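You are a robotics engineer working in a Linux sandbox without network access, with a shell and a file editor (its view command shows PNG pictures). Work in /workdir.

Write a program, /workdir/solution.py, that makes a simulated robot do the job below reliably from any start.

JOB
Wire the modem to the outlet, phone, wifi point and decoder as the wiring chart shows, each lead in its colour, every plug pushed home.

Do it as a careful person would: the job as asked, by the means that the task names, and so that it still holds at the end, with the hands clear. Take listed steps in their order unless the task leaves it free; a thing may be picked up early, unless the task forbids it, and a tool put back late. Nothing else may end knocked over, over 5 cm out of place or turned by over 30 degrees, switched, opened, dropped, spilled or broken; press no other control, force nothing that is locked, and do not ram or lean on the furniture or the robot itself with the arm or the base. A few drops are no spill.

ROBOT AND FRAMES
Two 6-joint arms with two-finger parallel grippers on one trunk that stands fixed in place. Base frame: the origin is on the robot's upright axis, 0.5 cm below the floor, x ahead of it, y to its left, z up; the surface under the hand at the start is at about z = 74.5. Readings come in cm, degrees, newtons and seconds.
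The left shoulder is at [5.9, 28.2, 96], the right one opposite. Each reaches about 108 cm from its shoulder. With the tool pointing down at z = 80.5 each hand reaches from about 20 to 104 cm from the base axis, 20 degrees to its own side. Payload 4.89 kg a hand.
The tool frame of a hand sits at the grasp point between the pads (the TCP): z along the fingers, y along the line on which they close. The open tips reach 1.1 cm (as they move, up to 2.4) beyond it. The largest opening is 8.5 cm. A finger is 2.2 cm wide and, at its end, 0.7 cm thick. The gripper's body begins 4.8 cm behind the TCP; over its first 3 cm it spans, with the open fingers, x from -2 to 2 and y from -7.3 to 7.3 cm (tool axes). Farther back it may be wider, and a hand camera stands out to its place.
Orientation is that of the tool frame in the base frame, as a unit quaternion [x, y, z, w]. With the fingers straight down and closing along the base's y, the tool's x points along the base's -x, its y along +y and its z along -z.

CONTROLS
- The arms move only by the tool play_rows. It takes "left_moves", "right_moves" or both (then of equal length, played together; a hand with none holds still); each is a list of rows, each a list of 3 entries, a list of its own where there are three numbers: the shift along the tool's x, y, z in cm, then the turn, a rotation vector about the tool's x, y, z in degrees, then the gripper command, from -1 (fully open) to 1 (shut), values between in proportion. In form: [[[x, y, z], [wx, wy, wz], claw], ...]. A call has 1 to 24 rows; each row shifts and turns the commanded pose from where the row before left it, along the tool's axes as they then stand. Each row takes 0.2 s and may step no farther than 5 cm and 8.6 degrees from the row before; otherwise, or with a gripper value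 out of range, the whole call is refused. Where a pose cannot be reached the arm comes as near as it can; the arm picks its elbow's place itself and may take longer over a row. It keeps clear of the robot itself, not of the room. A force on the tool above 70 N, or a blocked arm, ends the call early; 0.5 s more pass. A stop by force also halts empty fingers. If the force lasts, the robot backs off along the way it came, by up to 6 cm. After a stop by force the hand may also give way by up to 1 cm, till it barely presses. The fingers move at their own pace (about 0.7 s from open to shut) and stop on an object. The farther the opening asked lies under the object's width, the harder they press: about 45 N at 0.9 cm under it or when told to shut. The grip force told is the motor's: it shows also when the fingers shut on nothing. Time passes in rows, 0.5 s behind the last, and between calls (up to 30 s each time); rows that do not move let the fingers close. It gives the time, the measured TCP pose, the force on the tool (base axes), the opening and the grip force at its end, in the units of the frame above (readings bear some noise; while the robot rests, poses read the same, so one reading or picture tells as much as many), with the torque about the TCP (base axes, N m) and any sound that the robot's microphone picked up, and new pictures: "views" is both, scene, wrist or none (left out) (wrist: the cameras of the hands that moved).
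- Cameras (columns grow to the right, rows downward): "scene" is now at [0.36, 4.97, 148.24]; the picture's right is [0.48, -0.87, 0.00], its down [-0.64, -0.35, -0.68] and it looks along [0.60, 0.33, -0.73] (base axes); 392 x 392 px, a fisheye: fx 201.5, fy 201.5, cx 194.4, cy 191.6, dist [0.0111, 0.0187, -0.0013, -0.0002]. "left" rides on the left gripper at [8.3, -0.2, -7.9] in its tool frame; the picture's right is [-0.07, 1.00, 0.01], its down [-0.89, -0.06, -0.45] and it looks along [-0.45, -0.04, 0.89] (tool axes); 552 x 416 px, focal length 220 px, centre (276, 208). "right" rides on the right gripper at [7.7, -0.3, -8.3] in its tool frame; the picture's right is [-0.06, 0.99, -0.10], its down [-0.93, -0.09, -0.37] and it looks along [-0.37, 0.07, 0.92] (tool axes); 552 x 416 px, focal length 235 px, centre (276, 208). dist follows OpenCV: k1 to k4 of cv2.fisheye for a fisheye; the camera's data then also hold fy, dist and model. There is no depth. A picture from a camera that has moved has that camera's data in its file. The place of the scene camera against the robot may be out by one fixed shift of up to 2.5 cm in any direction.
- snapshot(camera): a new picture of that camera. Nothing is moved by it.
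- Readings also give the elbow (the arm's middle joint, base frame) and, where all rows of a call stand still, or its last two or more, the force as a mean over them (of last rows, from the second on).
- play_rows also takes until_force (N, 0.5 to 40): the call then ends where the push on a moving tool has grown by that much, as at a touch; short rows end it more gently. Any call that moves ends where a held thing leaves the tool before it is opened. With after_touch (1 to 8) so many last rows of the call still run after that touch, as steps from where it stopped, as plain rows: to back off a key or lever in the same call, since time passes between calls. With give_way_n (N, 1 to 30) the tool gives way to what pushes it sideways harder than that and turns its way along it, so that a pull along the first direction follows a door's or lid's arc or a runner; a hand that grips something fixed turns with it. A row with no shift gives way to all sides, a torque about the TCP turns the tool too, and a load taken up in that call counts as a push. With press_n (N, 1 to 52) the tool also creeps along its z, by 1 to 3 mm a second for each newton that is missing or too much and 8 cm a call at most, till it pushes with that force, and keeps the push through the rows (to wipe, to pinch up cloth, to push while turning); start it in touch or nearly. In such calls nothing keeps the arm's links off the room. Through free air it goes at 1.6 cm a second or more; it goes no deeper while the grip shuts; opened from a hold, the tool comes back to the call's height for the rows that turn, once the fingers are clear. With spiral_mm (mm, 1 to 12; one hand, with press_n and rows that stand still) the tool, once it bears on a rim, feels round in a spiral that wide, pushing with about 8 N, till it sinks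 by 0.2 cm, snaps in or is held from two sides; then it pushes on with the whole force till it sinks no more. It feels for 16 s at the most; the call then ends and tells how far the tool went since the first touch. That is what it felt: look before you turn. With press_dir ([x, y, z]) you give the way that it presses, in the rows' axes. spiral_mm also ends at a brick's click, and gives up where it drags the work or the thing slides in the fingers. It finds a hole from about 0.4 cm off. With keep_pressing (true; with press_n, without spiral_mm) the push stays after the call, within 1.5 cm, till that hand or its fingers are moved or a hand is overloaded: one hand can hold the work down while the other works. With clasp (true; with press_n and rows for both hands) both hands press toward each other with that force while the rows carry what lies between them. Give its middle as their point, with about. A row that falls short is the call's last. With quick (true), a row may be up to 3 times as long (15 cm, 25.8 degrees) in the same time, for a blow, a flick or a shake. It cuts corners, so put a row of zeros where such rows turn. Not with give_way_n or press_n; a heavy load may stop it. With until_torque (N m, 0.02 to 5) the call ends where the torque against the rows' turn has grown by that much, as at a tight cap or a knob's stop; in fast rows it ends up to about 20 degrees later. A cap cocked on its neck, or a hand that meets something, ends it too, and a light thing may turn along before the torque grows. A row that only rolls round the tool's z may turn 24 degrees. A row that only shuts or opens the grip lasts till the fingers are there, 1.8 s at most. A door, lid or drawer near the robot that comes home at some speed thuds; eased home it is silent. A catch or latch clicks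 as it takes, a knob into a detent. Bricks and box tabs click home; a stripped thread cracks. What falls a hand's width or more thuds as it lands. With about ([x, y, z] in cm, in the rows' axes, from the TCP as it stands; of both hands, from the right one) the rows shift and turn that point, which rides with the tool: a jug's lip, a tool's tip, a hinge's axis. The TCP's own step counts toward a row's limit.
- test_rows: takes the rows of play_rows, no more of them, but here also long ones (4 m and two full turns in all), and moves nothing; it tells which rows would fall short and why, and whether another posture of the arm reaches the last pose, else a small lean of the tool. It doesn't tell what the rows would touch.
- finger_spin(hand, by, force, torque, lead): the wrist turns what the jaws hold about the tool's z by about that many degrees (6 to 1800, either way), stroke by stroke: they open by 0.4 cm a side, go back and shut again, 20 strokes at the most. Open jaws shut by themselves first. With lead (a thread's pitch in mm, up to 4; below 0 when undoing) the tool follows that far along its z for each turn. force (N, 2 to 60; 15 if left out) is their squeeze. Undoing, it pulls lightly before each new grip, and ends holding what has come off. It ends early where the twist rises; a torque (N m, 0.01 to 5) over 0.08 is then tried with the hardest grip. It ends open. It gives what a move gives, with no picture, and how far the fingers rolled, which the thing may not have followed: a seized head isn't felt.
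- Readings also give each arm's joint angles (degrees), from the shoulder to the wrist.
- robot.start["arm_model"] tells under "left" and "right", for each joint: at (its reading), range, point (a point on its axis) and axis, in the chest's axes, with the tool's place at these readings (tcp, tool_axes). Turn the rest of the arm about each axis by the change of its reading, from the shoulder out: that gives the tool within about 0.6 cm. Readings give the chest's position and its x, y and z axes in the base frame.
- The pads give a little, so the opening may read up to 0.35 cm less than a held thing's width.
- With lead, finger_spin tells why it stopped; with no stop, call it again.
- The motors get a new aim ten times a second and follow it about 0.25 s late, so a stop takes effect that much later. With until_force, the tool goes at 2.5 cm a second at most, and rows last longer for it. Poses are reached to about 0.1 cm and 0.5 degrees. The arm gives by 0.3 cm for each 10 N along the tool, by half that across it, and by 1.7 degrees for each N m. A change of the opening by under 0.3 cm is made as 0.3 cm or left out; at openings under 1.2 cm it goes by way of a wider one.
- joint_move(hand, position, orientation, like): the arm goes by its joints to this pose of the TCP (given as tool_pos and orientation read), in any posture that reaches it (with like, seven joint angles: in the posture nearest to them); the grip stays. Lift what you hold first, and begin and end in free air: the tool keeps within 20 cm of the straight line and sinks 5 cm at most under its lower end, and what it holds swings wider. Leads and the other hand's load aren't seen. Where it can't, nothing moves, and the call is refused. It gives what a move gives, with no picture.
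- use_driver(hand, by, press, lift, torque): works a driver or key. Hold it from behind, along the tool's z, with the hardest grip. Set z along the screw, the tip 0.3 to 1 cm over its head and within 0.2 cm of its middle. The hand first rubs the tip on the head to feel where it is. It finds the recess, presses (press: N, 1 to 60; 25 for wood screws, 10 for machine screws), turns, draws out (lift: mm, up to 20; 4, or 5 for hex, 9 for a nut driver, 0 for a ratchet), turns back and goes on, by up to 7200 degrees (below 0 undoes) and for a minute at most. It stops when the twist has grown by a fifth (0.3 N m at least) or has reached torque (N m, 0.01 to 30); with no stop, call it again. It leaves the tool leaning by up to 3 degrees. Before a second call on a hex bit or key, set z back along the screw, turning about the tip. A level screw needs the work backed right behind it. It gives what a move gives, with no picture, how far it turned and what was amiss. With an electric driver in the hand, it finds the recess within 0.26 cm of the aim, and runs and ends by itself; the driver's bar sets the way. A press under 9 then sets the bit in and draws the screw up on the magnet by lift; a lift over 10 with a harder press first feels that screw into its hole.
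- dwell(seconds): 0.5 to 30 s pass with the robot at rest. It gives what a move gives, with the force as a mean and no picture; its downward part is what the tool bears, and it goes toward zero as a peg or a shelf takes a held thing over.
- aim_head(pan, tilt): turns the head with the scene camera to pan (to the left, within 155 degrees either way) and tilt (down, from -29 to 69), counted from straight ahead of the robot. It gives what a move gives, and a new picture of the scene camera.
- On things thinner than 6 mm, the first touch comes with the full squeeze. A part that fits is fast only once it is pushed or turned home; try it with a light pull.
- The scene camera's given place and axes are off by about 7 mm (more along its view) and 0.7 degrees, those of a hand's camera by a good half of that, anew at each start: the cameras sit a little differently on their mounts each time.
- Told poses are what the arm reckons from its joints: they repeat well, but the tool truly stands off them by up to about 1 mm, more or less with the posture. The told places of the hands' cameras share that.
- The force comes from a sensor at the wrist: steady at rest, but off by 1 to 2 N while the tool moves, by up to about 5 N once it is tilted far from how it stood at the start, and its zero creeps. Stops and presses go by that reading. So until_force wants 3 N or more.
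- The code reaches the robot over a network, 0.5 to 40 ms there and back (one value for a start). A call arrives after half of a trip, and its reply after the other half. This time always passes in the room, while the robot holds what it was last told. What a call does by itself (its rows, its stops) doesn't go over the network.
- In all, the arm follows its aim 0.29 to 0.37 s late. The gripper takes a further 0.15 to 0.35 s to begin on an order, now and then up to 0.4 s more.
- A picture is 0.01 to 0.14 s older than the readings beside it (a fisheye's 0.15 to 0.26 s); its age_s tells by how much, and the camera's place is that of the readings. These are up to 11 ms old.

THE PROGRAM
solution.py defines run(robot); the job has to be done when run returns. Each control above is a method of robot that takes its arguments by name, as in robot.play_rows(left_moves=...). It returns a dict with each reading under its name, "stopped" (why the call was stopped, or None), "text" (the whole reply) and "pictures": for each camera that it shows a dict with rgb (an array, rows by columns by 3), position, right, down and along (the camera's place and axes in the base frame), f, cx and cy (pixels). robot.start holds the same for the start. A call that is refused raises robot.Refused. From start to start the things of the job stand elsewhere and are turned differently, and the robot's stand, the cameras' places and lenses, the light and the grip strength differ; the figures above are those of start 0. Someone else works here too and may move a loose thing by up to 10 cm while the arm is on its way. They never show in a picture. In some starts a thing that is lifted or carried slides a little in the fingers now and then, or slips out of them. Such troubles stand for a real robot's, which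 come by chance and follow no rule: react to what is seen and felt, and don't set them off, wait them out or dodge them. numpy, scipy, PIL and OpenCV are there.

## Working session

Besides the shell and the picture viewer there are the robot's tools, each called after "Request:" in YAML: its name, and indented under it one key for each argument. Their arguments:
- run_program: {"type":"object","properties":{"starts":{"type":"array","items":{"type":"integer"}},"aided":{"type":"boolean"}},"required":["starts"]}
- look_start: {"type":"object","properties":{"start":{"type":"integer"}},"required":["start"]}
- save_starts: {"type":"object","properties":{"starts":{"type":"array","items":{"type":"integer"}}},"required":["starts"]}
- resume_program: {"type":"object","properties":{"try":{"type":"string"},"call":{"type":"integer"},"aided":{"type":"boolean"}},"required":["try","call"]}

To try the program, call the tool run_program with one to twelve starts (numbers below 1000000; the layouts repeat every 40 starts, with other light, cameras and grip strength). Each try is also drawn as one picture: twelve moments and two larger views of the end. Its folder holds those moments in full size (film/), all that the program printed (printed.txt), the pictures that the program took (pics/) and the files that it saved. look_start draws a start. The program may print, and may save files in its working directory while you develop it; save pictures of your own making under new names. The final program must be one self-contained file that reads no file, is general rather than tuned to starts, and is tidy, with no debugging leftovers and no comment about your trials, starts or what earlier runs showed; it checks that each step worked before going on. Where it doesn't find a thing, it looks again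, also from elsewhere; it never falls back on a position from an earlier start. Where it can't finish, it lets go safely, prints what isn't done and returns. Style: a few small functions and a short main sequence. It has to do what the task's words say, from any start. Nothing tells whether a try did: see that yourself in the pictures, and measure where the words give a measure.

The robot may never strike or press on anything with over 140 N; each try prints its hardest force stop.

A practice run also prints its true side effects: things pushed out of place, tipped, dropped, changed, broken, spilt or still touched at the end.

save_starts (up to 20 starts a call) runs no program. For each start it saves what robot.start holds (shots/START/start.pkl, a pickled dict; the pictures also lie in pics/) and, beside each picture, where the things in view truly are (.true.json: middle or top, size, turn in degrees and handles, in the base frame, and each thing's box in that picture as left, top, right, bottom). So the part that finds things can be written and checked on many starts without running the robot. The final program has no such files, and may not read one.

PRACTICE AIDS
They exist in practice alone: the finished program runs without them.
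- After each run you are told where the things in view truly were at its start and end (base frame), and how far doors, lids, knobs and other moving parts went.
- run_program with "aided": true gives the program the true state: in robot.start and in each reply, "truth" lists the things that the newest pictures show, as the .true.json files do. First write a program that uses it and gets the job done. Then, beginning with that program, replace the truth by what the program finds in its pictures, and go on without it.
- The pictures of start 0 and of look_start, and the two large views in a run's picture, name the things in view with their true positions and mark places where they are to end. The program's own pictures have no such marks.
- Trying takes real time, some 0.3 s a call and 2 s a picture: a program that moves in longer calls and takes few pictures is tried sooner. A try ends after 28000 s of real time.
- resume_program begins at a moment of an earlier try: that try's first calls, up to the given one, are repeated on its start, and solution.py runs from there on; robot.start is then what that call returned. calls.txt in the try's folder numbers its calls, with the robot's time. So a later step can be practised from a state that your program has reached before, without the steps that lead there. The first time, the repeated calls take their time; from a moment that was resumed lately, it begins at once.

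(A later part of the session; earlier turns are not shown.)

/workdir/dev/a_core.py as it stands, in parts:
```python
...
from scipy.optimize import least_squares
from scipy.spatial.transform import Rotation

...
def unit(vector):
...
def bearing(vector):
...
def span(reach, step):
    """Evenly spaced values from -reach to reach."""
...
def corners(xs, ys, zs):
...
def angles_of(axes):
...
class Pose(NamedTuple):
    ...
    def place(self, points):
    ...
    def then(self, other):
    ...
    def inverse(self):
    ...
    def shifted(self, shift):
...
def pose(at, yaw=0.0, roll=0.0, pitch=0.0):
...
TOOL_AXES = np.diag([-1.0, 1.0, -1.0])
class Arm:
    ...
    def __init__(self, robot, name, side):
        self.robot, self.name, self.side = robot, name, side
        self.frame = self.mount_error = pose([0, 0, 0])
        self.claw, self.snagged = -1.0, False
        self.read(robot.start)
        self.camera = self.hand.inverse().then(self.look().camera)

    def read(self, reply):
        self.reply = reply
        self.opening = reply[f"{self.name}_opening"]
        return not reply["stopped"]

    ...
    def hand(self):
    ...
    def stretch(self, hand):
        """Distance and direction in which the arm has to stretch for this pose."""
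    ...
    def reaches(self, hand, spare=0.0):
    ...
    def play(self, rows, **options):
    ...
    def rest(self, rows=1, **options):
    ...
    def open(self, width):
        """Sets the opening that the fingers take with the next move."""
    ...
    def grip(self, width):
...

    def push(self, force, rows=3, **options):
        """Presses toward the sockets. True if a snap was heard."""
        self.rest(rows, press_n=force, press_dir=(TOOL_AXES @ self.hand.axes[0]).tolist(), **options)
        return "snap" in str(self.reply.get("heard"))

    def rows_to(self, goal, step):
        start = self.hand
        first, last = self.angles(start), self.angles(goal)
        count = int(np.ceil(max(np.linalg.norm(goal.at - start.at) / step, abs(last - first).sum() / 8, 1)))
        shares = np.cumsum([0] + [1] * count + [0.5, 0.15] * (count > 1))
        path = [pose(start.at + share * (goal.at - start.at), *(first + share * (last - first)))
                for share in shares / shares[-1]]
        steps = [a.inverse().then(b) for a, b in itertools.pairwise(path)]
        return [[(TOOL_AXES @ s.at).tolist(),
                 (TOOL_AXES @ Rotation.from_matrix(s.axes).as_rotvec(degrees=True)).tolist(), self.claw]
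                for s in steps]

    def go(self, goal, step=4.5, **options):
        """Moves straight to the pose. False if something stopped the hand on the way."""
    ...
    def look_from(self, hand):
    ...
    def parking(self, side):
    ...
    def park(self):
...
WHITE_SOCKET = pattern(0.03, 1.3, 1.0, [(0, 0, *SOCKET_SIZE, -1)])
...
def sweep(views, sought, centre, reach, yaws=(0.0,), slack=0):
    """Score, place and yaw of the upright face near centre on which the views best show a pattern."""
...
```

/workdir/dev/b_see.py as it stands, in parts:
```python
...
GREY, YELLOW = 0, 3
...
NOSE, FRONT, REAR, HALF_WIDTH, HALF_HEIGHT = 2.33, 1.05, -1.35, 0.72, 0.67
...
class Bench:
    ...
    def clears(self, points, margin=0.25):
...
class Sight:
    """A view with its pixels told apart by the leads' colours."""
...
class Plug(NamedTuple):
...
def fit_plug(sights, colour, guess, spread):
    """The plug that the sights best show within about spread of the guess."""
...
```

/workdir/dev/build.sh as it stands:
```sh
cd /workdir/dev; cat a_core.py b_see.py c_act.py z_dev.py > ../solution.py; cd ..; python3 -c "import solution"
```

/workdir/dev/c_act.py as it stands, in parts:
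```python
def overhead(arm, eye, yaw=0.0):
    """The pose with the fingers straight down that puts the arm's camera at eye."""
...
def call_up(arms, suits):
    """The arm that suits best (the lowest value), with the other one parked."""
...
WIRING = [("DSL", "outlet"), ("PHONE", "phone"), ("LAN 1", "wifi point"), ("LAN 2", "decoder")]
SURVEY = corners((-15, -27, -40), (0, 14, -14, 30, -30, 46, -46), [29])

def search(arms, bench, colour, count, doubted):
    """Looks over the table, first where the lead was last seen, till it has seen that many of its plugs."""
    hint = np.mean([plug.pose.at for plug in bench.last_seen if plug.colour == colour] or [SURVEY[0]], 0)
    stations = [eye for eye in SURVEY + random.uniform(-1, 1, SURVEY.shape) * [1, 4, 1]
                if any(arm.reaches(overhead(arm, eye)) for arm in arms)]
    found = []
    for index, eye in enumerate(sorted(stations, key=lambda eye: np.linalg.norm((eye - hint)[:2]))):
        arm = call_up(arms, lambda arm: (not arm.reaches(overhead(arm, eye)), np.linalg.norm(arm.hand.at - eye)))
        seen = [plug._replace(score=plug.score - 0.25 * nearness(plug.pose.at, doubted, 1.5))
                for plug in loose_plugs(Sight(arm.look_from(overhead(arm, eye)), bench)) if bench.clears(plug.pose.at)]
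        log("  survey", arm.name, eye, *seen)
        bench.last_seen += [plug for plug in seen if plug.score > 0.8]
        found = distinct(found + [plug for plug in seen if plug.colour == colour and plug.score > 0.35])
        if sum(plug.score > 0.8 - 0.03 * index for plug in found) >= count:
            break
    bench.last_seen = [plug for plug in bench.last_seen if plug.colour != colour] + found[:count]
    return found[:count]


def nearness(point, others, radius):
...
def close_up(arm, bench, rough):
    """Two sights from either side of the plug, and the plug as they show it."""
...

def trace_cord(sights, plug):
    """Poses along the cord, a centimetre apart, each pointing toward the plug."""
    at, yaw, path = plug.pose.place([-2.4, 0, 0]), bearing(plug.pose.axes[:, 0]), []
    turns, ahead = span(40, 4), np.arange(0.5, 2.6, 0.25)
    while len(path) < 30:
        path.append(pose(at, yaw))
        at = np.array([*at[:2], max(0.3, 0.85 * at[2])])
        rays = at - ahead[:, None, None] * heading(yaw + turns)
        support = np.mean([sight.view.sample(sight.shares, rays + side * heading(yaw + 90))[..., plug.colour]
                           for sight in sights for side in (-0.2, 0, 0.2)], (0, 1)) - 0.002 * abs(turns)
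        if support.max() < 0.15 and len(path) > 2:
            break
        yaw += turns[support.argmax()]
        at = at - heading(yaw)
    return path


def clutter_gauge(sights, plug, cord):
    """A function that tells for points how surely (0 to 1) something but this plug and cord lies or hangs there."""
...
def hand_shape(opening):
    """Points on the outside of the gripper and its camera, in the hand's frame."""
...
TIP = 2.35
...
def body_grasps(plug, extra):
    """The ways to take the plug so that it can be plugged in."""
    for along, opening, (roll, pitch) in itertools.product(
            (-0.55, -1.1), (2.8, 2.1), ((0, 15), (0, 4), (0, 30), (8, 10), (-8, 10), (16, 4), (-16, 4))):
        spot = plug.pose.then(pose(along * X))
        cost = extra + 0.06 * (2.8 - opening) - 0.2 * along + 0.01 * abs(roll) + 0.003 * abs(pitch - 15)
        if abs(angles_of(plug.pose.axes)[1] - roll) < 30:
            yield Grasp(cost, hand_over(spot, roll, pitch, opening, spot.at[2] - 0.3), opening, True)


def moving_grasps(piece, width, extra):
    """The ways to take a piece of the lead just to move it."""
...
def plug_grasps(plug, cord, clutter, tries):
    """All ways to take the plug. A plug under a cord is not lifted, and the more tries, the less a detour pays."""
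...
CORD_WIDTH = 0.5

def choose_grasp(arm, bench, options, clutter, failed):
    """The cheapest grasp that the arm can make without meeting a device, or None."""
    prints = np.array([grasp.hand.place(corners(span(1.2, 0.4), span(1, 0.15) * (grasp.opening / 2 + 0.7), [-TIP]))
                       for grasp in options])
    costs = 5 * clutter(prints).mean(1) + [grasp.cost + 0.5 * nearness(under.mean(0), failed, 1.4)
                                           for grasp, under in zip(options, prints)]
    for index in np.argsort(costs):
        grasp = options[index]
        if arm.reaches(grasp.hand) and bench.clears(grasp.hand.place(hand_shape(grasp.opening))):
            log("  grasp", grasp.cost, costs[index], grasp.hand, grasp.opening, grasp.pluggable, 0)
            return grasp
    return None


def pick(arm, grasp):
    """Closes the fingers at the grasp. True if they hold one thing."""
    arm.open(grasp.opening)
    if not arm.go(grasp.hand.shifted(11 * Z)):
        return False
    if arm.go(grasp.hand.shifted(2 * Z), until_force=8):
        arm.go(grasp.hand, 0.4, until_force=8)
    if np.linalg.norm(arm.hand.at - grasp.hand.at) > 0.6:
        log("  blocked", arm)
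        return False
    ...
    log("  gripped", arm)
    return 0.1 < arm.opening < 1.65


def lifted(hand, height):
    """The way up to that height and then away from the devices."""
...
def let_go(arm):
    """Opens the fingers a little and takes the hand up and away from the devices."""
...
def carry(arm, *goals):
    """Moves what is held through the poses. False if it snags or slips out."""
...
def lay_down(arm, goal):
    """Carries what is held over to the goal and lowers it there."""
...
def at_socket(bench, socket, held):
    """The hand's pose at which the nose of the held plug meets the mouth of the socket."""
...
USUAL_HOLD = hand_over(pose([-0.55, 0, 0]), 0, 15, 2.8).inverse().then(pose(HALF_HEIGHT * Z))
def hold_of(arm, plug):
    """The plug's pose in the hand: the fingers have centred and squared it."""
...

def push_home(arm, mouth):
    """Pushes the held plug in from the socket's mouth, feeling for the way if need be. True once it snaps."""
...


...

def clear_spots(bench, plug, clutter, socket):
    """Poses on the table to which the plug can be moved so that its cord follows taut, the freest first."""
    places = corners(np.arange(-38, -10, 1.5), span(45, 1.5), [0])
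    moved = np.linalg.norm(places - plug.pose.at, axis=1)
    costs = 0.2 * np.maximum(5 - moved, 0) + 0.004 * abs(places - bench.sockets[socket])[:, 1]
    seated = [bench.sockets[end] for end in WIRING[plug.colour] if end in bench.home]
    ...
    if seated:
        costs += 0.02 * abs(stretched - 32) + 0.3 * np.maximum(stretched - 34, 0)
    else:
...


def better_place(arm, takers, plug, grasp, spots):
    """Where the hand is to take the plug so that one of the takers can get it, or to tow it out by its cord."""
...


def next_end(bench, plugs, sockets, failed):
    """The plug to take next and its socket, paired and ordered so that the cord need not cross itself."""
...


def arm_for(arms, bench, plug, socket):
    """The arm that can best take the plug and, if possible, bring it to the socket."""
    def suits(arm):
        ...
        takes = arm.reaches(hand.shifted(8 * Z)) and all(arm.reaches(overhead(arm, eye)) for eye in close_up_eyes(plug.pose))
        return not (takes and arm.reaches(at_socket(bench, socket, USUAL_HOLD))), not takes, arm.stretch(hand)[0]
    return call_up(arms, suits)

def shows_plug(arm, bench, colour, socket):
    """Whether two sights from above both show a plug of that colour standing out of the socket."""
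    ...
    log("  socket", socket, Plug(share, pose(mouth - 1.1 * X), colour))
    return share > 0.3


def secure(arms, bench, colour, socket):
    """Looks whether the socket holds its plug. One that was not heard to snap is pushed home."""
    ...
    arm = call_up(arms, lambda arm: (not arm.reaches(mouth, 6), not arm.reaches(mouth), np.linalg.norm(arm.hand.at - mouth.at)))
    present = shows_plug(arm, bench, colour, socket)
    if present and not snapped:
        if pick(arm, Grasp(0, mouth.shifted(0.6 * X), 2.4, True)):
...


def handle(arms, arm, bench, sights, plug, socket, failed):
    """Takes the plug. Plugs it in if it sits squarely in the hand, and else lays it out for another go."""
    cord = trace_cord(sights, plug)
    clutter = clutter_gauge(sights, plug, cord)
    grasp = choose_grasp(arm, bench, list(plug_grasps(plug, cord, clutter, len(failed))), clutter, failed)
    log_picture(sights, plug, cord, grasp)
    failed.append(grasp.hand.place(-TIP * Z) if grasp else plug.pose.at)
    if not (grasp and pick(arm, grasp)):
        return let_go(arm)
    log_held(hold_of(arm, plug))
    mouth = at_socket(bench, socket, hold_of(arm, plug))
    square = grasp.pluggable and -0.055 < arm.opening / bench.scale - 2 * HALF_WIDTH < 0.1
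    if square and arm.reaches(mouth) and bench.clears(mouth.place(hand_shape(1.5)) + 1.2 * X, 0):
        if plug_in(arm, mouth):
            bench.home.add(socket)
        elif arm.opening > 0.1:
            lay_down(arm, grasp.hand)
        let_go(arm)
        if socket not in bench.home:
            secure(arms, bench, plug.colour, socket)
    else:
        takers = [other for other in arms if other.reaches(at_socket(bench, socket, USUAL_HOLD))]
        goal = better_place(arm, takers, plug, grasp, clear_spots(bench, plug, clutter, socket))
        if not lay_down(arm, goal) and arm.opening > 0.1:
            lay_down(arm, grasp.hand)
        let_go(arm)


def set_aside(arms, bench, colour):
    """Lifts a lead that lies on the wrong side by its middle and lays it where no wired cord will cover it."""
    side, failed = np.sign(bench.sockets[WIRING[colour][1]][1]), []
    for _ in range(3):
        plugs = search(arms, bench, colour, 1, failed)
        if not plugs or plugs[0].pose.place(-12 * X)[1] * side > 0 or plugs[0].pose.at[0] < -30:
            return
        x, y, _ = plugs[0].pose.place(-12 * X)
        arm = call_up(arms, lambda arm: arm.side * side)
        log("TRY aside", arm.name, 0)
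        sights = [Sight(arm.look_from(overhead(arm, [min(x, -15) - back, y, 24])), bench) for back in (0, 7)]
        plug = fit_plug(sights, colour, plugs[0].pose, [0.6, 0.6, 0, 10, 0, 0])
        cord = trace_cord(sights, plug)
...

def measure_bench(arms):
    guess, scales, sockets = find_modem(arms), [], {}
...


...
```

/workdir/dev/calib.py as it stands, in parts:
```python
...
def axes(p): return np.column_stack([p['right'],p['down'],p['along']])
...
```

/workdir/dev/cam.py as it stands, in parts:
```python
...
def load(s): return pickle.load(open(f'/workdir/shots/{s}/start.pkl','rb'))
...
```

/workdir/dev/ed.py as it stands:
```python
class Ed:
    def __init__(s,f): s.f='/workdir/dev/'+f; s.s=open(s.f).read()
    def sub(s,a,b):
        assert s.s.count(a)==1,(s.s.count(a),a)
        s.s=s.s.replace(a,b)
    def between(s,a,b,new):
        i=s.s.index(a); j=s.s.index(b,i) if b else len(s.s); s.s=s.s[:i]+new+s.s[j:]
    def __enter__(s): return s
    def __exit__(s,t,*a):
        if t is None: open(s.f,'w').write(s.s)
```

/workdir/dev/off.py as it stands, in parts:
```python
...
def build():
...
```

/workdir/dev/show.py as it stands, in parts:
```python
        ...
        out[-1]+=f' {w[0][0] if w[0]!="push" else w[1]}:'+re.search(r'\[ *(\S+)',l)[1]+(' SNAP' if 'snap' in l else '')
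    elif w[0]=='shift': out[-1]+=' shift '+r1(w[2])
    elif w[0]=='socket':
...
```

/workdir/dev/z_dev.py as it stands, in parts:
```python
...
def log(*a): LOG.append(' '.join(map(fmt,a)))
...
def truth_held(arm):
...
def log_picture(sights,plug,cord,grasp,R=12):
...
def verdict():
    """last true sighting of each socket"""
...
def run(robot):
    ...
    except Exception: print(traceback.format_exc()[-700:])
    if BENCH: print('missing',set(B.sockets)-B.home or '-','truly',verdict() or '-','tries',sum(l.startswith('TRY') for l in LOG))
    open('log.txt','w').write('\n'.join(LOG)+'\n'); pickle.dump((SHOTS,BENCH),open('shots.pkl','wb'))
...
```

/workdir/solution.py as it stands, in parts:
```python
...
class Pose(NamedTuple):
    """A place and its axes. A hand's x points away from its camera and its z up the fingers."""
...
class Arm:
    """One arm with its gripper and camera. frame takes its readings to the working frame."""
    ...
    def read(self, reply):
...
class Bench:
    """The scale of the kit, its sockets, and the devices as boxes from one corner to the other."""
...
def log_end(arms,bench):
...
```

```bash
cd /workdir/dev; mkdir -p old; cp a_core.py b_see.py c_act.py z_dev.py old/; cat > e1.py <<'E'
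from ed import Ed
with Ed('a_core.py') as e:
    e.sub('from scipy.spatial.transform import Rotation','from scipy.spatial import cKDTree\nfrom scipy.spatial.transform import Rotation')
    e.sub('self.claw, self.snagged = -1.0, False','self.claw, self.snagged, self.snapped = -1.0, False, False')
    e.sub('''        return not reply["stopped"]''','''        self.snapped |= "snap" in str(reply.get("heard"))
        return not reply["stopped"]''')
    e.between('    def push(self','    def rows_to','''    def roll(self, angle):
        count = int(np.ceil(abs(angle) / 8))
        self.play([[[0, 0, 0], [0, 0, angle / count], self.claw]] * count)

    def push(self, force, rows=3, **options):
        """Presses toward the sockets."""
        self.rest(rows, press_n=force, press_dir=(TOOL_AXES @ self.hand.axes[0]).tolist(), **options)

''')
with Ed('c_act.py') as e:
    e.sub('(-15, -27, -40)','(-15, -28, -43)')
    e.sub('''bench)) if bench.clears(plug.pose.at)]''','''bench))
                if bench.clears(plug.pose.at) and abs(plug.pose.at[1]) < 58]''')
    e.sub('def trace_cord(sights, plug):','def trace_cord(sights, plug, length):')
    e.sub('len(path) < 30','len(path) < length')
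    e.sub('''        if abs(angles_of(plug.pose.axes)[1] - roll) < 30:
    ''','')
    e.between('def choose_grasp','    for index in np.argsort(costs):\n        grasp','''def choose_grasp(arm, bench, options, cord, clutter, failed):
    """The cheapest grasp that the arm can make without meeting a device, or None."""
    prints = np.array([grasp.hand.place(corners(span(1.2, 0.4), span(1, 0.15) * (grasp.opening / 2 + 0.7), [-TIP]))
                       for grasp in options])
    line = cKDTree(np.vstack([piece.place(span(0.4, 0.2)[:, None] * X)[:, :2] for piece in cord]))
    room = line.query(prints.reshape(len(options), 7, -1, 3)[:, :, [0, 3, -4, -1], :2])[0].min((1, 2))
    costs = 5 * clutter(prints).mean(1) + 3 * np.maximum(0.5 - room, 0) + [
        grasp.cost + 0.5 * nearness(under.mean(0), failed, 1.4) for grasp, under in zip(options, prints)]
''')
    e.sub('''            return grasp
    return None
''','''            failed.append(prints[index].mean(0))
            return grasp
    return None


def cord_grasp(arm, bench, sights, plug, length, failed):
    """The cord as traced from the plug, what lies around it, and a grasp about that far along it."""
    cord = trace_cord(sights, plug, length + 5)
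    clutter = clutter_gauge(sights, plug, cord[-16:])
    options = [grasp for index, piece in enumerate(cord[15:], 15)
               for grasp in moving_grasps(piece, CORD_WIDTH + 0.3, 0.03 * abs(index - length))]
    grasp = options and choose_grasp(arm, bench, options, cord, clutter, failed)
    log_picture(sights, plug, cord, grasp, 25)
    return cord, clutter, grasp
''')
    e.sub('return 0.1 < arm.opening < 1.65','return 0.1 < arm.opening < 2.15')
    e.between('def push_home','def clear_spots','''def sits_square(arm, bench):
    """Whether the fingers lie on the plug's sides. It is thinner the other way and thicker across its edges."""
    return abs(arm.opening / bench.scale - 2 * HALF_WIDTH) < 0.06


def square_up(arm, helper, bench, held, colour):
    """Has the other hand take the held plug by its nose and roll it. True once it sits in the usual hold."""
    middle = np.mean([bench.sockets[end] for end in WIRING[colour]], 0)
    shown = pose(middle + [-22, 0, 11], -80 * arm.side, pitch=36)
    if not carry(arm, *lifted(arm.hand, 12), shown.then(held.inverse())):
        return False
    plug = arm.hand.then(held)
    log("  shown", arm, held, truth_held(arm))
    nose = helper.frame.then(arm.frame.inverse()).then(plug).then(pose((FRONT + 0.35 + TIP) * X, 180, pitch=90))
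    helper.open(2.8)
    if helper.go(nose.then(pose(5 * Z))) and helper.go(nose, until_force=5):
        for angle in (90, 90, -45, -90):
            helper.grip(0)
            if helper.opening < 0.3:
                break
            arm.grip(3.2)
            helper.roll(angle)
            arm.go(plug.then(USUAL_HOLD.inverse()))
            log("  rolled", angle, helper)
            arm.grip(0)
            helper.grip(2.8)
            helper.roll(-angle)
            log("  regripped", arm, truth_held(arm))
            if sits_square(arm, bench):
                break
    helper.go(helper.hand.then(pose(8 * Z)))
    helper.park()
    return carry(arm, pose(arm.hand.at, -80 * arm.side, pitch=15)) and sits_square(arm, bench)


def push_home(arm, mouth):
    """Pushes the held plug in from the socket's mouth, feeling for the way if need be. True once it snaps."""
    def stuck(within):
        return not arm.snapped and arm.opening > 0.55 and (arm.hand.at[0] - mouth.at[0] > 0.3) == within

    arm.snapped = False
    arm.go(mouth.shifted(X), 0.15, until_force=5)
    arm.push(14)
    log("  pushed", arm.hand.at - mouth.at, arm)
    if stuck(within=False):
        arm.push(12, spiral_mm=8)
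        log("  spiral", arm.hand.at - mouth.at, arm)
    entered = arm.hand
    for force in FORCES:
        if stuck(within=True):
            arm.push(force, 4, keep_pressing=True)
            log("  push", force, arm.hand.at - mouth.at, arm)
    if stuck(within=True):
        push_from_behind(arm, entered)
    arm.push(1)
    return arm.snapped


FORCES = (28, 40, 52)


def push_from_behind(arm, entered):
    """Takes a plug that is too stiff for the fingers' friction by its boot, so that they bear on its back."""
    arm.push(1)
    arm.grip(2.0)
    arm.go(entered.shifted(-2.4 * X))
    arm.grip(0)
    log("  boot", arm)
    if arm.opening > 0.55:
        arm.push(14)
        arm.push(52, 12)
        log("  behind", arm.hand.at - entered.at, arm)


def plug_in(arm, bench, socket, held):
    """Brings the held plug to the socket and pushes it home. If that fails, it is drawn back."""
    mouth = at_socket(bench, socket, held)
    if not (arm.reaches(mouth) and bench.clears(mouth.place(hand_shape(1.5)) + 1.2 * X, 0)
            and carry(arm, *lifted(arm.hand, mouth.at[2] + 1.8), mouth.shifted([-6, 0, 1.8]))):
        return
    log("  in hand", held, truth_held(arm))
    if carry(arm, mouth.shifted([-1.5, 0, 0.3]), mouth.shifted(-0.5 * X)) and push_home(arm, mouth):
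        bench.home.add(socket)
    else:
        arm.go(arm.hand.shifted(-3 * X), 0.3, until_force=40)


''')
    e.sub('def clear_spots(bench, plug, clutter, socket):','def clear_spots(bench, plug, clutter, socket, slack):')
    e.sub('costs += 0.02 * abs(stretched - 32) + 0.3 * np.maximum(stretched - 34, 0)','''costs += 0.02 * abs(stretched - slack) + 0.3 * np.maximum(stretched - slack - 2, 0) + 0.005 * aside''')
    e.sub('''    moved = np.linalg.norm(places - plug.pose.at, axis=1)
    costs = 0.2 * np.maximum(5 - moved, 0) + 0.004 * abs(places - bench.sockets[socket])[:, 1]''','''    moved, aside = np.linalg.norm(places - plug.pose.at, axis=1), abs(places - bench.sockets[socket])[:, 1]
    costs = 0.2 * np.maximum(5 - moved, 0) + 0.004 * aside''')
    e.between('def better_place','def next_end','''def takers(arms, bench, socket):
    """The arms that can work at the socket."""
    mouth = at_socket(bench, socket, USUAL_HOLD)
    return [arm for arm in arms if arm.reaches(mouth, 3)] or [min(arms, key=lambda arm: arm.stretch(mouth)[0])]


def lay_out(arms, arm, bench, plug, socket, grasp, clutter, slack=32):
    """Lays the held plug where an arm can take it to its socket, or tows it out by its cord."""
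    hold = pose(plug.pose.at * [1, 1, 0], bearing(plug.pose.axes[:, 0])).inverse().then(grasp.hand)
    if np.linalg.norm(hold.at[:2]) > 10:
        way = unit(unit((grasp.hand.at - plug.pose.at) * [1, 1, 0]) - 1.2 * X)
        goals = (grasp.hand.shifted(way * far) for far in (14, 10, 6))
    else:
        able = takers(arms, bench, socket)
        goals = (spot.then(hold) for spot in clear_spots(bench, plug, clutter, socket, slack)
                 if abs(bearing(spot.axes[:, 0])) < 135
                 and any(taker.reaches(spot.then(USUAL_HOLD.inverse()), 7) for taker in able))
    goal = next(filter(arm.reaches, goals), grasp.hand)
    log("  shift to", goal)
    if not lay_down(arm, goal) and arm.opening > 0.1:
        lay_down(arm, grasp.hand)


''')
    e.sub('''return not (takes and arm.reaches(at_socket(bench, socket, USUAL_HOLD))), not takes''','''return not (takes and arm in takers(arms, bench, socket)), not takes''')
    e.sub('def shows_plug(arm, bench, colour, socket):','def shows_plug(arm, bench, colour, socket, snapped):')
    e.sub('''    return share > 0.3
''','''    hole = sweep([sight.view for sight in sights], WHITE_SOCKET, mouth, (0.12, 0.2, 0.3))[0]
    return share > 0.3 or snapped and colour == GREY and hole < 0.8
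''')
    e.sub('''    present = shows_plug(arm, bench, colour, socket)
    if present and not''','''    present = shows_plug(arm, bench, colour, socket, snapped)
    if present and not''')
    e.sub('''        present = shows_plug(arm, bench, colour, socket)
''','''        present = shows_plug(arm, bench, colour, socket, arm.snapped)
''')
    e.between('def handle','def measure_bench','''def handle(arms, arm, bench, sights, plug, socket, failed):
    """Takes the plug and plugs it in, or lays it out for a better grasp."""
    cord = trace_cord(sights, plug, 30)
    clutter = clutter_gauge(sights, plug, cord)
    grasp = choose_grasp(arm, bench, list(plug_grasps(plug, cord, clutter, len(failed))), cord, clutter, failed)
    log_picture(sights, plug, cord, grasp)
    if grasp and pick(arm, grasp):
        if grasp.pluggable and arm.opening > 1.1 and arm in takers(arms, bench, socket):
            held, helper = hold_of(arm, plug), next(other for other in arms if other is not arm)
            if sits_square(arm, bench):
                plug_in(arm, bench, socket, held)
            if socket not in bench.home and arm.opening > 1.1 and square_up(arm, helper, bench, held, plug.colour):
                plug_in(arm, bench, socket, USUAL_HOLD)
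        if socket not in bench.home and arm.opening > 0.1:
            lay_out(arms, arm, bench, plug, socket, grasp, clutter)
    at_mouth = np.linalg.norm(arm.hand.at - bench.sockets[socket]) < 10
    let_go(arm)
    if at_mouth and socket not in bench.home:
        secure(arms, bench, plug.colour, socket)


def draw_out(arms, bench, colour, socket, failed):
    """Follows the cord from its seated plug and draws its far end, which is out of sight, into the open."""
    seated = Plug(1, pose(bench.sockets[next(end for end in WIRING[colour] if end != socket)] - 1.1 * X), colour)
    arm = call_up(arms, lambda arm: arm.stretch(seated.pose)[0])
    log("TRY draw", arm.name, 0)
    sights = [Sight(arm.look_from(overhead(arm, seated.pose.at + [-back, 0, 24])), bench) for back in (22, 29)]
    cord, clutter, grasp = cord_grasp(arm, bench, sights, seated, 42, failed)
    if grasp and pick(arm, grasp):
        length = np.argmin([np.linalg.norm(piece.at - grasp.hand.at) for piece in cord])
        end = Plug(0, cord[length].then(pose([0, 0, 0], 180)), colour)
        lay_out(arms, arm, bench, end, socket, grasp, clutter, 0.55 * length)
    let_go(arm)


def set_aside(arms, bench, colour):
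    """Lifts a lead that lies on the wrong side by its middle and lays it where no wired cord will cover it."""
    side, doubted, failed = np.sign(bench.sockets[WIRING[colour][1]][1]), [], []
    for _ in range(3):
        plugs = search(arms, bench, colour, 1, doubted)
        if not plugs or plugs[0].pose.place(-12 * X)[1] * side > 0 or plugs[0].pose.at[0] < -29:
            return
        x, y, _ = plugs[0].pose.place(-12 * X)
        arm = call_up(arms, lambda arm: arm.side * side)
        log("TRY aside", arm.name, 0)
        sights = [Sight(arm.look_from(overhead(arm, [min(x, -15) - back, y, 24])), bench) for back in (0, 7)]
        plug = fit_plug(sights, colour, plugs[0].pose, [0.6, 0.6, 0, 10, 0, 0])
        *_, grasp = cord_grasp(arm, bench, sights, plug, 25, failed)
        if not grasp:
            doubted.append(plug.pose.at)
        elif pick(arm, grasp):
            lead = pose(grasp.hand.at * [1, 1, 0], bearing(plug.pose.at - grasp.hand.at))
            goal = pose([-38, arm.parking(0.5 * arm.side).at[1], 0], 85 * side).then(lead.inverse().then(grasp.hand))
            carry(arm, arm.hand.shifted(15 * Z), arm.hand.shifted([-8, 0, 33]), goal.shifted([0, 22 * side, 31]),
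                  goal.shifted([0, 21 * side, 24]), goal.shifted(0.8 * Z))
        let_go(arm)


def try_plug(arms, bench, colour, sockets, doubted, failed):
    """Handles one loose plug of the lead. False if none is made out."""
    plugs = search(arms, bench, colour, len(sockets), doubted)
    if not plugs:
        return False
    rough, socket = next_end(bench, plugs, sockets, failed)
    arm = arm_for(arms, bench, rough, socket)
    log("TRY", socket, arm.name, max(a.reply["t"] for a in arms))
    sights, plug = close_up(arm, bench, rough)
    if plug.score < 0.65 - 0.1 * min(nearness(rough.pose.at, doubted, 1.5), 2):
        doubted.append(rough.pose.at)
        return False
    handle(arms, arm, bench, sights, plug, socket, failed)
    if socket in bench.home:
        failed.clear()
    return True


def wire(arms, bench, colour):
    """Plugs in both ends of a lead."""
    doubted, failed = [], []
    for _ in range(12):
        sockets = [name for name in WIRING[colour] if name not in bench.home]
        if sockets and not try_plug(arms, bench, colour, sockets, doubted, failed) and len(sockets) == 1:
            draw_out(arms, bench, colour, sockets[0], failed)


''')
E
python3 e1.py; sh build.sh; cd ..; grep -n "TRY" runs/012_start8/log.txt | sed -n 10,11p; grep -n "TRY" runs/012_start27/log.txt | sed -n 5p;  grep -n "TRY" runs/012_start6/log.txt | sed -n 14p; head -3 runs/012_start8/calls.txt; cat dev/z_exp.py
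```

```text
91:TRY DSL right 478.70
98:TRY DSL right 506.40
72:TRY DSL right 431.40
150:TRY LAN 1 right 841.50
1 0.0 s snapshot
2 0.0 s snapshot
3 2.8 s play_rows

import pickle
np.set_printoptions(suppress=True,precision=2,linewidth=170)
def log(*a): print(*[round(float(x),2) if isinstance(x,(float,np.floating)) else x for x in a])
def show(A,tag,*more):
    r=A.reply
    extra=[l[:110] for l in r['text'].split('\n') if not l.startswith(('left','right','chest','head','t:'))]
    log(tag,r['t'],A.hand.at,A.angles(A.hand),'F',A.force,'T',A.frame.axes@r[A.name+'_wrist_torque'],'op',A.opening,*more,extra)
def setup(robot):
    arms=[Arm(robot,'left',1),Arm(robot,'right',-1)]
    bench=find_modem(arms); sockets={}
    for a in arms: a.frame=bench.inverse()
    arms[1].park()
    for a in arms:
        k,s=survey_side(a); sockets.update(s); a.park()
    return arms,k,sockets
def true_plugs(A,colour):
    r=A.robot.snapshot(camera='scene'); out=[]
    for t in r['truth']:
        if t['name']==colour+' plug':
            out.append(A.frame.then(pose(t['centre'],t['yaw']+90,0,t['tilt']-90))); log('   true',colour,out[-1].at,angles_of(out[-1].axes),t['foot_top_z'],t['size'])
    return out
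def simple_pick(A,plug,k,pitch=15):
    yaw=angles_of(plug.axes)[0]
    tip=plug.at-.6*heading(yaw); tip[2]=0.15+1.1*np.sin(np.radians(pitch))
    H=pose(tip,yaw,0,pitch).then(pose([0,0,2.3]))
    A.claw=1-2*2.8/8.5
    A.go(H.shifted(9*Z)); A.go(H.shifted(2*Z)); A.go(H,until_force=4); A.grip(0); show(A,'held')
    held=A.hand.inverse().then(plug)
    A.go(A.hand.shifted(7*Z))
    return held
```

```bash
cd /workdir/dev; cat > e1.py <<'E'
from ed import Ed
with Ed('c_act.py') as e:
    e.sub('def push_home(arm, mouth):','def push_home(arm, bench, socket, mouth):')
    e.sub('    entered = arm.hand\n','')
    e.sub('push_from_behind(arm, entered)\n    arm','push_from_behind(arm, at_socket(bench, socket, USUAL_HOLD))\n    arm')
    e.sub('def push_from_behind(arm, entered):','def push_from_behind(arm, mouth):')
    e.sub('entered.shifted(-2.4 * X)','mouth.shifted([-1.7, 0, -0.2])')
    e.sub('arm.hand.at - entered.at','arm.hand.at - mouth.at')
    e.sub('and push_home(arm, mouth)','and push_home(arm, bench, socket, mouth)')
    e.sub('            push_home(arm, mouth)','            push_home(arm, bench, socket, mouth)')
    e.sub('''    if grasp and pick(arm, grasp):
        if grasp.pluggable''','''    if not grasp:
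        return False
    if pick(arm, grasp):
        if grasp.pluggable''')
    e.sub('''        secure(arms, bench, plug.colour, socket)
''','''        secure(arms, bench, plug.colour, socket)
    return True
''')
    e.sub('''or lays it out for a better grasp."""''','''or lays it out for a better grasp. False if it cannot be got at."""''')
    e.sub('''    if plug.score < 0.65 - 0.1 * min(nearness(rough.pose.at, doubted, 1.5), 2):
        doubted.append(rough.pose.at)
        return False
    handle(arms, arm, bench, sights, plug, socket, failed)
''','''    plain = plug.score > 0.65 - 0.1 * min(nearness(rough.pose.at, doubted, 1.5), 2)
    if not (plain and handle(arms, arm, bench, sights, plug, socket, failed)):
        doubted.append(rough.pose.at)
        return False
''')
E
python3 e1.py
cat > resume.py <<'E'
"""resume.py RUN TRY 'code': writes a solution.py that restores the bench and runs code; prints the call to resume at"""
import sys,pickle,os,numpy as np
run,k,code=sys.argv[1],int(sys.argv[2]),sys.argv[3]; d='/workdir/runs/'+run
shots,b=pickle.load(open(d+'/shots.pkl','rb')); L=open(d+'/log.txt').read().split('\n')
l=[i for i,x in enumerate(L) if x.startswith('TRY')][k]
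n=max(i for i,m in enumerate(shots) if m['line']<=l)
calls=[x.split() for x in open(d+'/calls.txt')]; c=[int(x[0]) for x in calls if x[3]=='snapshot'][n]
fr={m['arm']:[[np.asarray(a).tolist() for a in m[q]] for q in('frame','err')] for m in shots}
model=pickle.load(open('/workdir/shots/0/start.pkl','rb'))['arm_model']
model={s:{'point':np.asarray(model[s]['point']).tolist()} for s in('left','right')}
os.system('sh /workdir/dev/build.sh')
open('/workdir/solution.py','a').write(f'''
def _run(robot):
    global FORCES
    robot.start.setdefault('arm_model',{model})
    arms=[Arm(robot,"left",1),Arm(robot,"right",-1)]
    for a in arms: a.frame,a.mount_error=[Pose(*map(np.array,p)) for p in {fr}[a.name]]
    bench=Bench({float(b[0])},{{n:np.array(v) for n,v in { {n:v.tolist() for n,v in b[1].items()} }.items()}}); bench.home=set({list(shots[n]['home'])})
    log_end(arms,bench)
    {code}
''')
print('call',c-1)
E
python3 resume.py 012_start8 9 "bench.last_seen=[Plug(1,pose([-11,10,0]),0)]; wire(arms,bench,0)"
```

```text
call 208
```

Request:
resume_program:
  try: "012_start8"
  call: 208
  aided: true

```text
start 8: the program ran to its end; ended at 820 s after 160 calls; force stops 0; side effects: none; picture: runs/013_start8/film.png
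truly, at the start (base frame, cm): grey lead middle [72.4, -29.2, 76.7]; grey plug middle [68.8, -15.4, 73.9], turned -1.0 degrees; grey plug middle [72.4, -18.1, 73.9], turned 17.0 degrees; green lead middle [56.6, 5.7, 73.5]; green plug middle [45.2, -5.5, 73.9], turned 141.0 degrees; green plug middle [56.4, -9.1, 73.9], turned 154.0 degrees; blue lead middle [59.4, -43.2, 73.5]; blue plug middle [56.7, -28.6, 73.9], turned 7.0 degrees; blue plug middle [59.8, -28.9, 73.9], turned 1.0 degrees; yellow lead middle [64.3, 21.5, 73.5]; yellow plug middle [68.3, 8.4, 73.9], turned -149.0 degrees; yellow plug middle [70.8, 7.6, 73.9], turned -159.0 degrees
truly, at the end (base frame, cm): grey lead middle [64.0, 14.3, 74.9]; grey plug middle [74.5, -3.2, 76.8], turned -96.0 degrees; grey plug middle [76.9, 25.9, 76.8], turned 85.0 degrees; green lead middle [56.2, 6.4, 73.5]; green plug middle [45.5, -4.9, 73.9], turned 147.0 degrees; green plug middle [55.1, -8.7, 73.9], turned 154.0 degrees; blue lead middle [59.4, -43.2, 73.5]; blue plug middle [56.7, -28.6, 73.9], turned 7.0 degrees; blue plug middle [59.8, -28.9, 73.9], turned 1.0 degrees; yellow lead middle [35.3, 9.5, 73.6]; yellow plug middle [29.3, -4.5, 73.9], turned 164.0 degrees; yellow plug middle [32.6, -4.2, 73.9], turned 156.0 degrees
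missing {'decoder', 'PHONE', 'LAN 2', 'LAN 1', 'phone', 'wifi point'} truly {'DSL': None, 'PHONE': None, 'LAN 1': None, 'LAN 2': None, 'outlet': None, 'phone': None, 'decoder': None, 'wifi point': None} tries 4
```

```bash
cd /workdir; grep -v -E "survey|close|covered|picture" runs/013_start8/log.txt | cut -c1-170
```

```text
TRY DSL right 480.50
  grasp 0.24 0.35 -10.89,10.82,2.70/103,0,15 2.80 True 0
  gripped -10.89,10.83,2.75/103,-0,15 F[ 1 -1  1] op1.96  
  shown -22.38,18.69,15.63/80,0,51 F[ 3 -2  3] op1.96   0.58,0.00,-2.28/-0,0,-15 0.71,0.03,-2.13/-167,-15,85
  rolled 90 -21.55,23.49,16.91/-138,40,39 F[ 1 -3 -1] op1.4  
  regripped -22.41,18.66,15.52/80,0,51 F[-1 -2  4] op1.83   0.64,-0.01,-2.22/-179,-1,88
  rolled 90 -21.54,23.46,16.88/-138,40,39 F[ 1 -3 -1] op1.4  
  regripped -22.26,18.67,15.67/80,-0,51 F[ 5 -4  3] op1.4   0.52,0.09,-2.44/97,51,42
  rolled -45 -21.57,23.48,16.88/-23,-53,11 F[ 2 -3 -1] op0.8  
  regripped -22.55,18.75,15.57/80,-0,51 F[-2 -1  4] op1.6   0.50,-0.14,-2.26/178,2,88
  rolled -90 -21.58,23.46,16.89/43,-40,-39 F[ 1 -3  0] op1.4  
  regripped -22.41,18.68,15.59/80,0,51 F[ 0 -1  3] op1.44   0.61,-0.02,-2.11/-96,-51,40
  shift to -10.84,18.35,2.70/98,0,15
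TRY DSL left 594.60
  grasp 0.31 0.43 -11.15,18.14,2.70/102,0,15 2.80 True 0
  gripped -11.13,18.16,2.69/102,-0,15 F[0 0 0] op1.96  
  shown -22.32,22.97,15.47/-80,0,51 F[ 2 -3 -1] op2.0   0.58,0.00,-2.23/-0,0,-15 0.56,-0.04,-1.92/-167,-16,85
  rolled 90 -21.36,18.00,16.64/10,54,0 F[ 4 -2  3] op1.4  
  regripped -22.27,23.07,15.56/-79,0,50 F[4 0 0] op1.4   0.51,-0.17,-2.60/85,50,33
  rolled 90 -21.35,18.00,16.60/11,54,1 F[ 3 -2  2] op0.8  
  regripped -22.38,23.05,15.49/-80,-0,51 F[-1 -3  0] op1.48   0.64,0.10,-2.37/0,1,-15
  in hand 0.59,0.00,-2.27/-0,0,-15 0.79,0.04,-2.34/-0,-0,-15
  pushed [0.64 0.   0.06] -2.93,6.19,5.64/0,0,15 F[-5  4  2] op1.48  
  push 28 [1.28 0.   0.1 ] -2.29,6.19,5.68/-0,0,14 F[-23   6   6] op1.48 snap 
TRY outlet left 694.00
  grasp 0.21 0.64 -21.21,19.73,2.70/-93,0,15 2.80 True 0
  gripped -21.24,19.70,2.75/-93,-0,15 F[ 1 -1  1] op0.8  
  shift to -13.78,36.36,2.70/101,0,15
TRY outlet left 734.50
  grasp 0.34 0.46 -13.87,37.55,2.99/91,0,15 2.80 True 0
  gripped -13.89,37.50,2.98/91,0,15 F[0 0 0] op1.96  
  shown -22.28,22.93,15.48/-80,0,49 F[ 2 -3  0] op2.0   0.67,-0.00,-2.18/-0,0,-13 0.64,-0.00,-2.10/-25,-26,-10
  rolled 90 -21.33,18.02,16.69/10,54,0 F[ 3 -3  3] op0.8  
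  regripped -22.43,22.91,15.47/-80,0,51 F[-4 -3  0] op1.53   0.57,0.16,-2.25/-180,0,88
  in hand 0.59,0.00,-2.27/-0,0,-15 0.69,0.05,-2.27/180,0,16
  pushed [0.79 0.   0.02] -2.78,35.50,5.60/-0,0,15 F[-7  0  1] op1.48  
  push 28 [ 1.38 -0.01  0.06] -2.19,35.49,5.64/-0,-0,14 F[-17   0   4] op1.48 snap 
```

View /workdir/runs/013_start8/film.png

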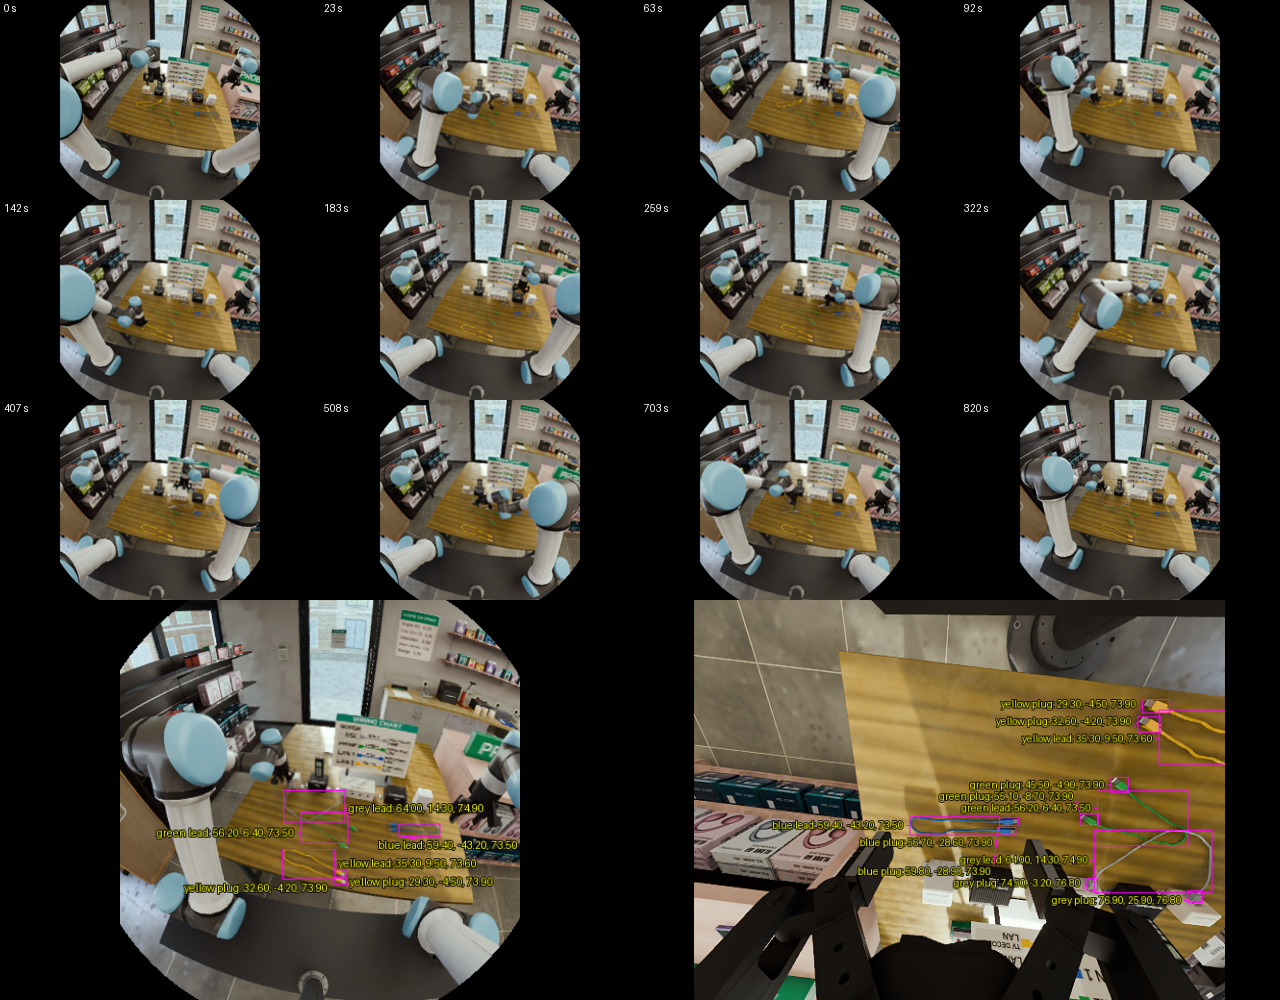

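```bash
cd /workdir/dev; grep close ../runs/013_start8/log.txt | sed -n 3p; cat > e1.py <<'E'
from ed import Ed
with Ed('c_act.py') as e:
    e.sub('for angle in (90, 90, -45, -90):','for way in (1, -1, -1, 1):')
    e.sub('''            arm.grip(3.2)
''','''            arm.grip(3.2)
            angle = way * (35 if helper.opening > 1.25 * bench.scale else 90)
''')
with Ed('z_dev.py') as e:
    e.sub("""print('missing',set(B.sockets)-B.home or '-','truly',verdict() or '-',""","""print('missing',*sorted(set(B.sockets)-B.home) or '-','truly',*[k+(f'={v}' if v else '') for k,v in verdict().items()] or '-',""")
E
python3 e1.py; python3 resume.py 012_start27 4 "FORCES=(); draw_out(arms,bench,0,'DSL',[]); wire(arms,bench,0)"
```

```text
  close left grey:0.96@-21.27,18.58,0.69/-93,0,-0(ok) grey:0.99@-21.30,18.63,0.88/-93,-4,-3(ok) False
call 191
```

Request:
resume_program:
  try: "012_start27"
  call: 191
  aided: true

```text
start 27: the program ran to its end; ended at 526 s after 44 calls; force stops 0; side effects: none; picture: runs/014_start27/film.png
truly, at the start (base frame, cm): grey lead middle [74.3, -31.8, 75.1]; grey plug middle [76.7, -16.0, 75.5], turned -14.0 degrees; grey plug middle [83.5, -21.6, 75.5], turned -17.0 degrees; green lead middle [64.8, 1.9, 75.2]; green plug middle [62.1, -12.8, 75.5], turned 175.0 degrees; green plug middle [66.1, -12.0, 75.5], turned 173.0 degrees; blue lead middle [53.5, -34.4, 75.1]; blue plug middle [60.9, -21.0, 75.7], turned -8.0 degrees; blue plug middle [62.6, -25.3, 75.5], turned -17.0 degrees; yellow lead middle [79.1, 3.6, 75.1]; yellow plug middle [75.3, -10.6, 75.5], turned 178.0 degrees; yellow plug middle [78.0, -10.5, 75.5], turned 159.0 degrees
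truly, at the end (base frame, cm): grey lead middle [74.7, 6.3, 76.4]; grey plug middle [89.3, 19.3, 78.2], turned -96.0 degrees; grey plug middle [85.0, -9.8, 78.2], turned -99.0 degrees; green lead middle [63.4, 13.8, 75.1]; green plug middle [66.0, -1.6, 75.5], turned -158.0 degrees; green plug middle [73.7, 3.5, 75.5], turned -154.0 degrees; blue lead middle [53.5, -34.4, 75.1]; yellow lead middle [48.8, 7.4, 75.2]
missing LAN 1 LAN 2 PHONE decoder phone wifi point truly DSL PHONE LAN 1 LAN 2 outlet phone decoder wifi point tries 2
```

```bash
cd /workdir; grep -v -E "survey|close|covered|picture" runs/014_start27/log.txt | cut -c1-170; cd dev;  python3 resume.py 012_start6 13 "FORCES=(); draw_out(arms,bench,2,'LAN 1',[]); wire(arms,bench,2)"
```

```text
TRY draw left 0
  grasp 0.47 0.50 -18.30,17.13,2.59/140,0,5 2.20 False 0
  gripped -18.28,17.06,2.59/140,-0,5 F[0 0 0] op0.43  
  shift to -23.12,14.83,2.59/54,0,5
TRY DSL right 474.70
  grasp 0.11 0.16 -14.81,-0.30,2.84/-73,0,15 2.80 True 0
  gripped -14.81,-0.31,2.78/-73,-0,15 F[2 0 1] op1.4  
  in hand 0.62,0.00,-2.12/-0,0,-13 0.72,0.00,-2.12/-0,-0,-14
  pushed [0.61 0.03 0.1 ] -2.78,5.98,5.44/0,0,13 F[-6 -1  3] op1.4  
  boot -5.12,5.90,5.34/-0,-0,15 F[1 0 1] op0.71  
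  behind [-0.54  0.06 -0.03] -4.01,6.01,5.42/0,-1,13 F[-51  -7  11] op0.88 snap 
call 353
```

View /workdir/runs/014_start27/grasps.jpg

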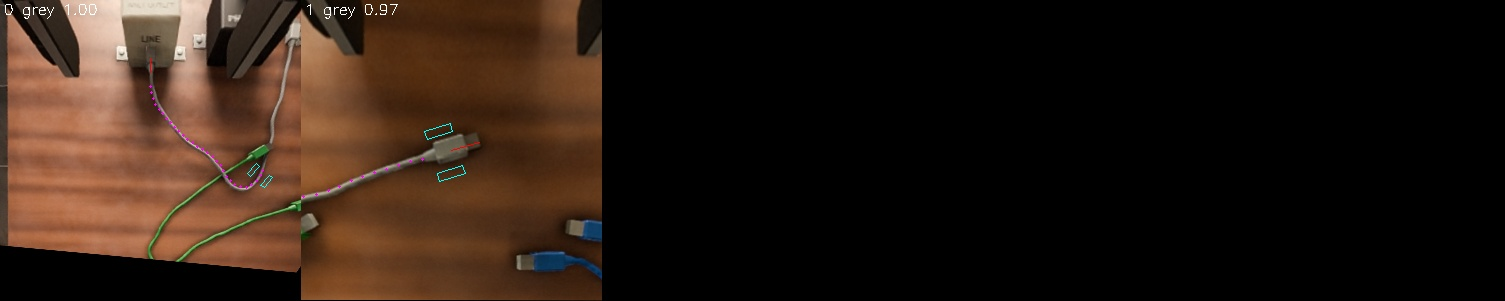

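Request:
resume_program:
  try: "012_start6"
  call: 353
  aided: true

```text
start 6: the program ran to its end; ended at 930 s after 42 calls; force stops 0; side effects: none; picture: runs/015_start6/film.png
truly, at the start (base frame, cm): grey lead middle [76.1, -33.7, 73.8]; grey plug middle [75.3, -19.5, 74.2], turned 7.0 degrees; grey plug middle [78.0, -19.1, 74.2], turned -3.0 degrees; green lead middle [58.7, 12.2, 73.8]; green plug middle [55.8, -3.0, 74.2], turned 175.0 degrees; green plug middle [62.4, -1.5, 74.2], turned -179.0 degrees; blue lead middle [70.2, -14.1, 73.8]; blue plug middle [69.5, -1.0, 74.2], turned 26.0 degrees; blue plug middle [79.8, -2.9, 74.2], turned 3.0 degrees; yellow lead middle [62.4, 28.5, 73.9]; yellow plug middle [60.6, 13.6, 74.2], turned -173.0 degrees; yellow plug middle [68.7, 14.9, 74.2], turned -175.0 degrees
truly, at the end (base frame, cm): grey lead middle [70.1, 20.8, 76.4]; grey plug middle [77.2, 35.6, 76.9], turned -86.0 degrees; grey plug middle [79.0, 6.2, 76.9], turned -88.0 degrees; green lead middle [66.4, 11.5, 75.4]; green plug middle [78.1, 21.7, 76.9], turned -86.0 degrees; green plug middle [79.3, 2.2, 76.9], turned -87.0 degrees; blue lead middle [71.9, -19.4, 75.6]; blue plug middle [79.5, -1.7, 76.9], turned -86.0 degrees; yellow lead middle [38.3, 9.9, 73.8]; yellow plug middle [35.3, -3.0, 74.2], turned -167.0 degrees; yellow plug middle [44.2, -5.6, 74.2], turned -177.0 degrees
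missing LAN 2 decoder truly DSL PHONE LAN 1 LAN 2 outlet phone decoder wifi point tries 2
```

```bash
cd /workdir; grep -v -E "survey|close|covered|picture" runs/015_start6/log.txt | cut -c1-170; cat > dev/e1.py <<'E'
from ed import Ed
with Ed('show.py') as e:
    e.sub("    elif w[0]=='shift'","""    elif w[0]=='shown': out[-1]+=' SQUARE'
    elif w[0] in('rolled','regripped','boot','behind'): out[-1]+=' '+w[0][:3]+re.search(r'op(\\S+)',l)[1]+(' SNAP' if 'snap' in l else '')
    elif w[0]=='shift'""")
E
cd dev; python3 e1.py; sh build.sh
```

```text
TRY draw right 0
  grasp 0.10 0.12 -9.08,-37.61,2.59/-36,0,5 2.20 False 0
  gripped -9.10,-37.60,2.64/-36,-0,5 F[0 0 1] op0.32  
  shift to -10.58,-13.65,2.59/97,0,5
TRY LAN 1 right 879.50
  grasp 0.11 0.11 -12.25,-7.61,2.70/142,0,15 2.80 True 0
  gripped -12.21,-7.59,2.73/142,-0,15 F[0 0 0] op1.41  
  in hand 0.60,0.00,-2.30/-0,0,-15 0.53,0.08,-2.24/1,1,-15
  pushed [ 0.8 -0.   0. ] -2.70,-1.99,5.49/0,-0,15 F[-10  -2   2] op1.44  
  boot -5.17,-1.98,5.31/-0,0,15 F[0 0 1] op0.72  
  behind [-0.69  0.05  0.15] -4.16,-1.94,5.61/-0,-0,13 F[-52  -6  14] op0.51 snap 
```

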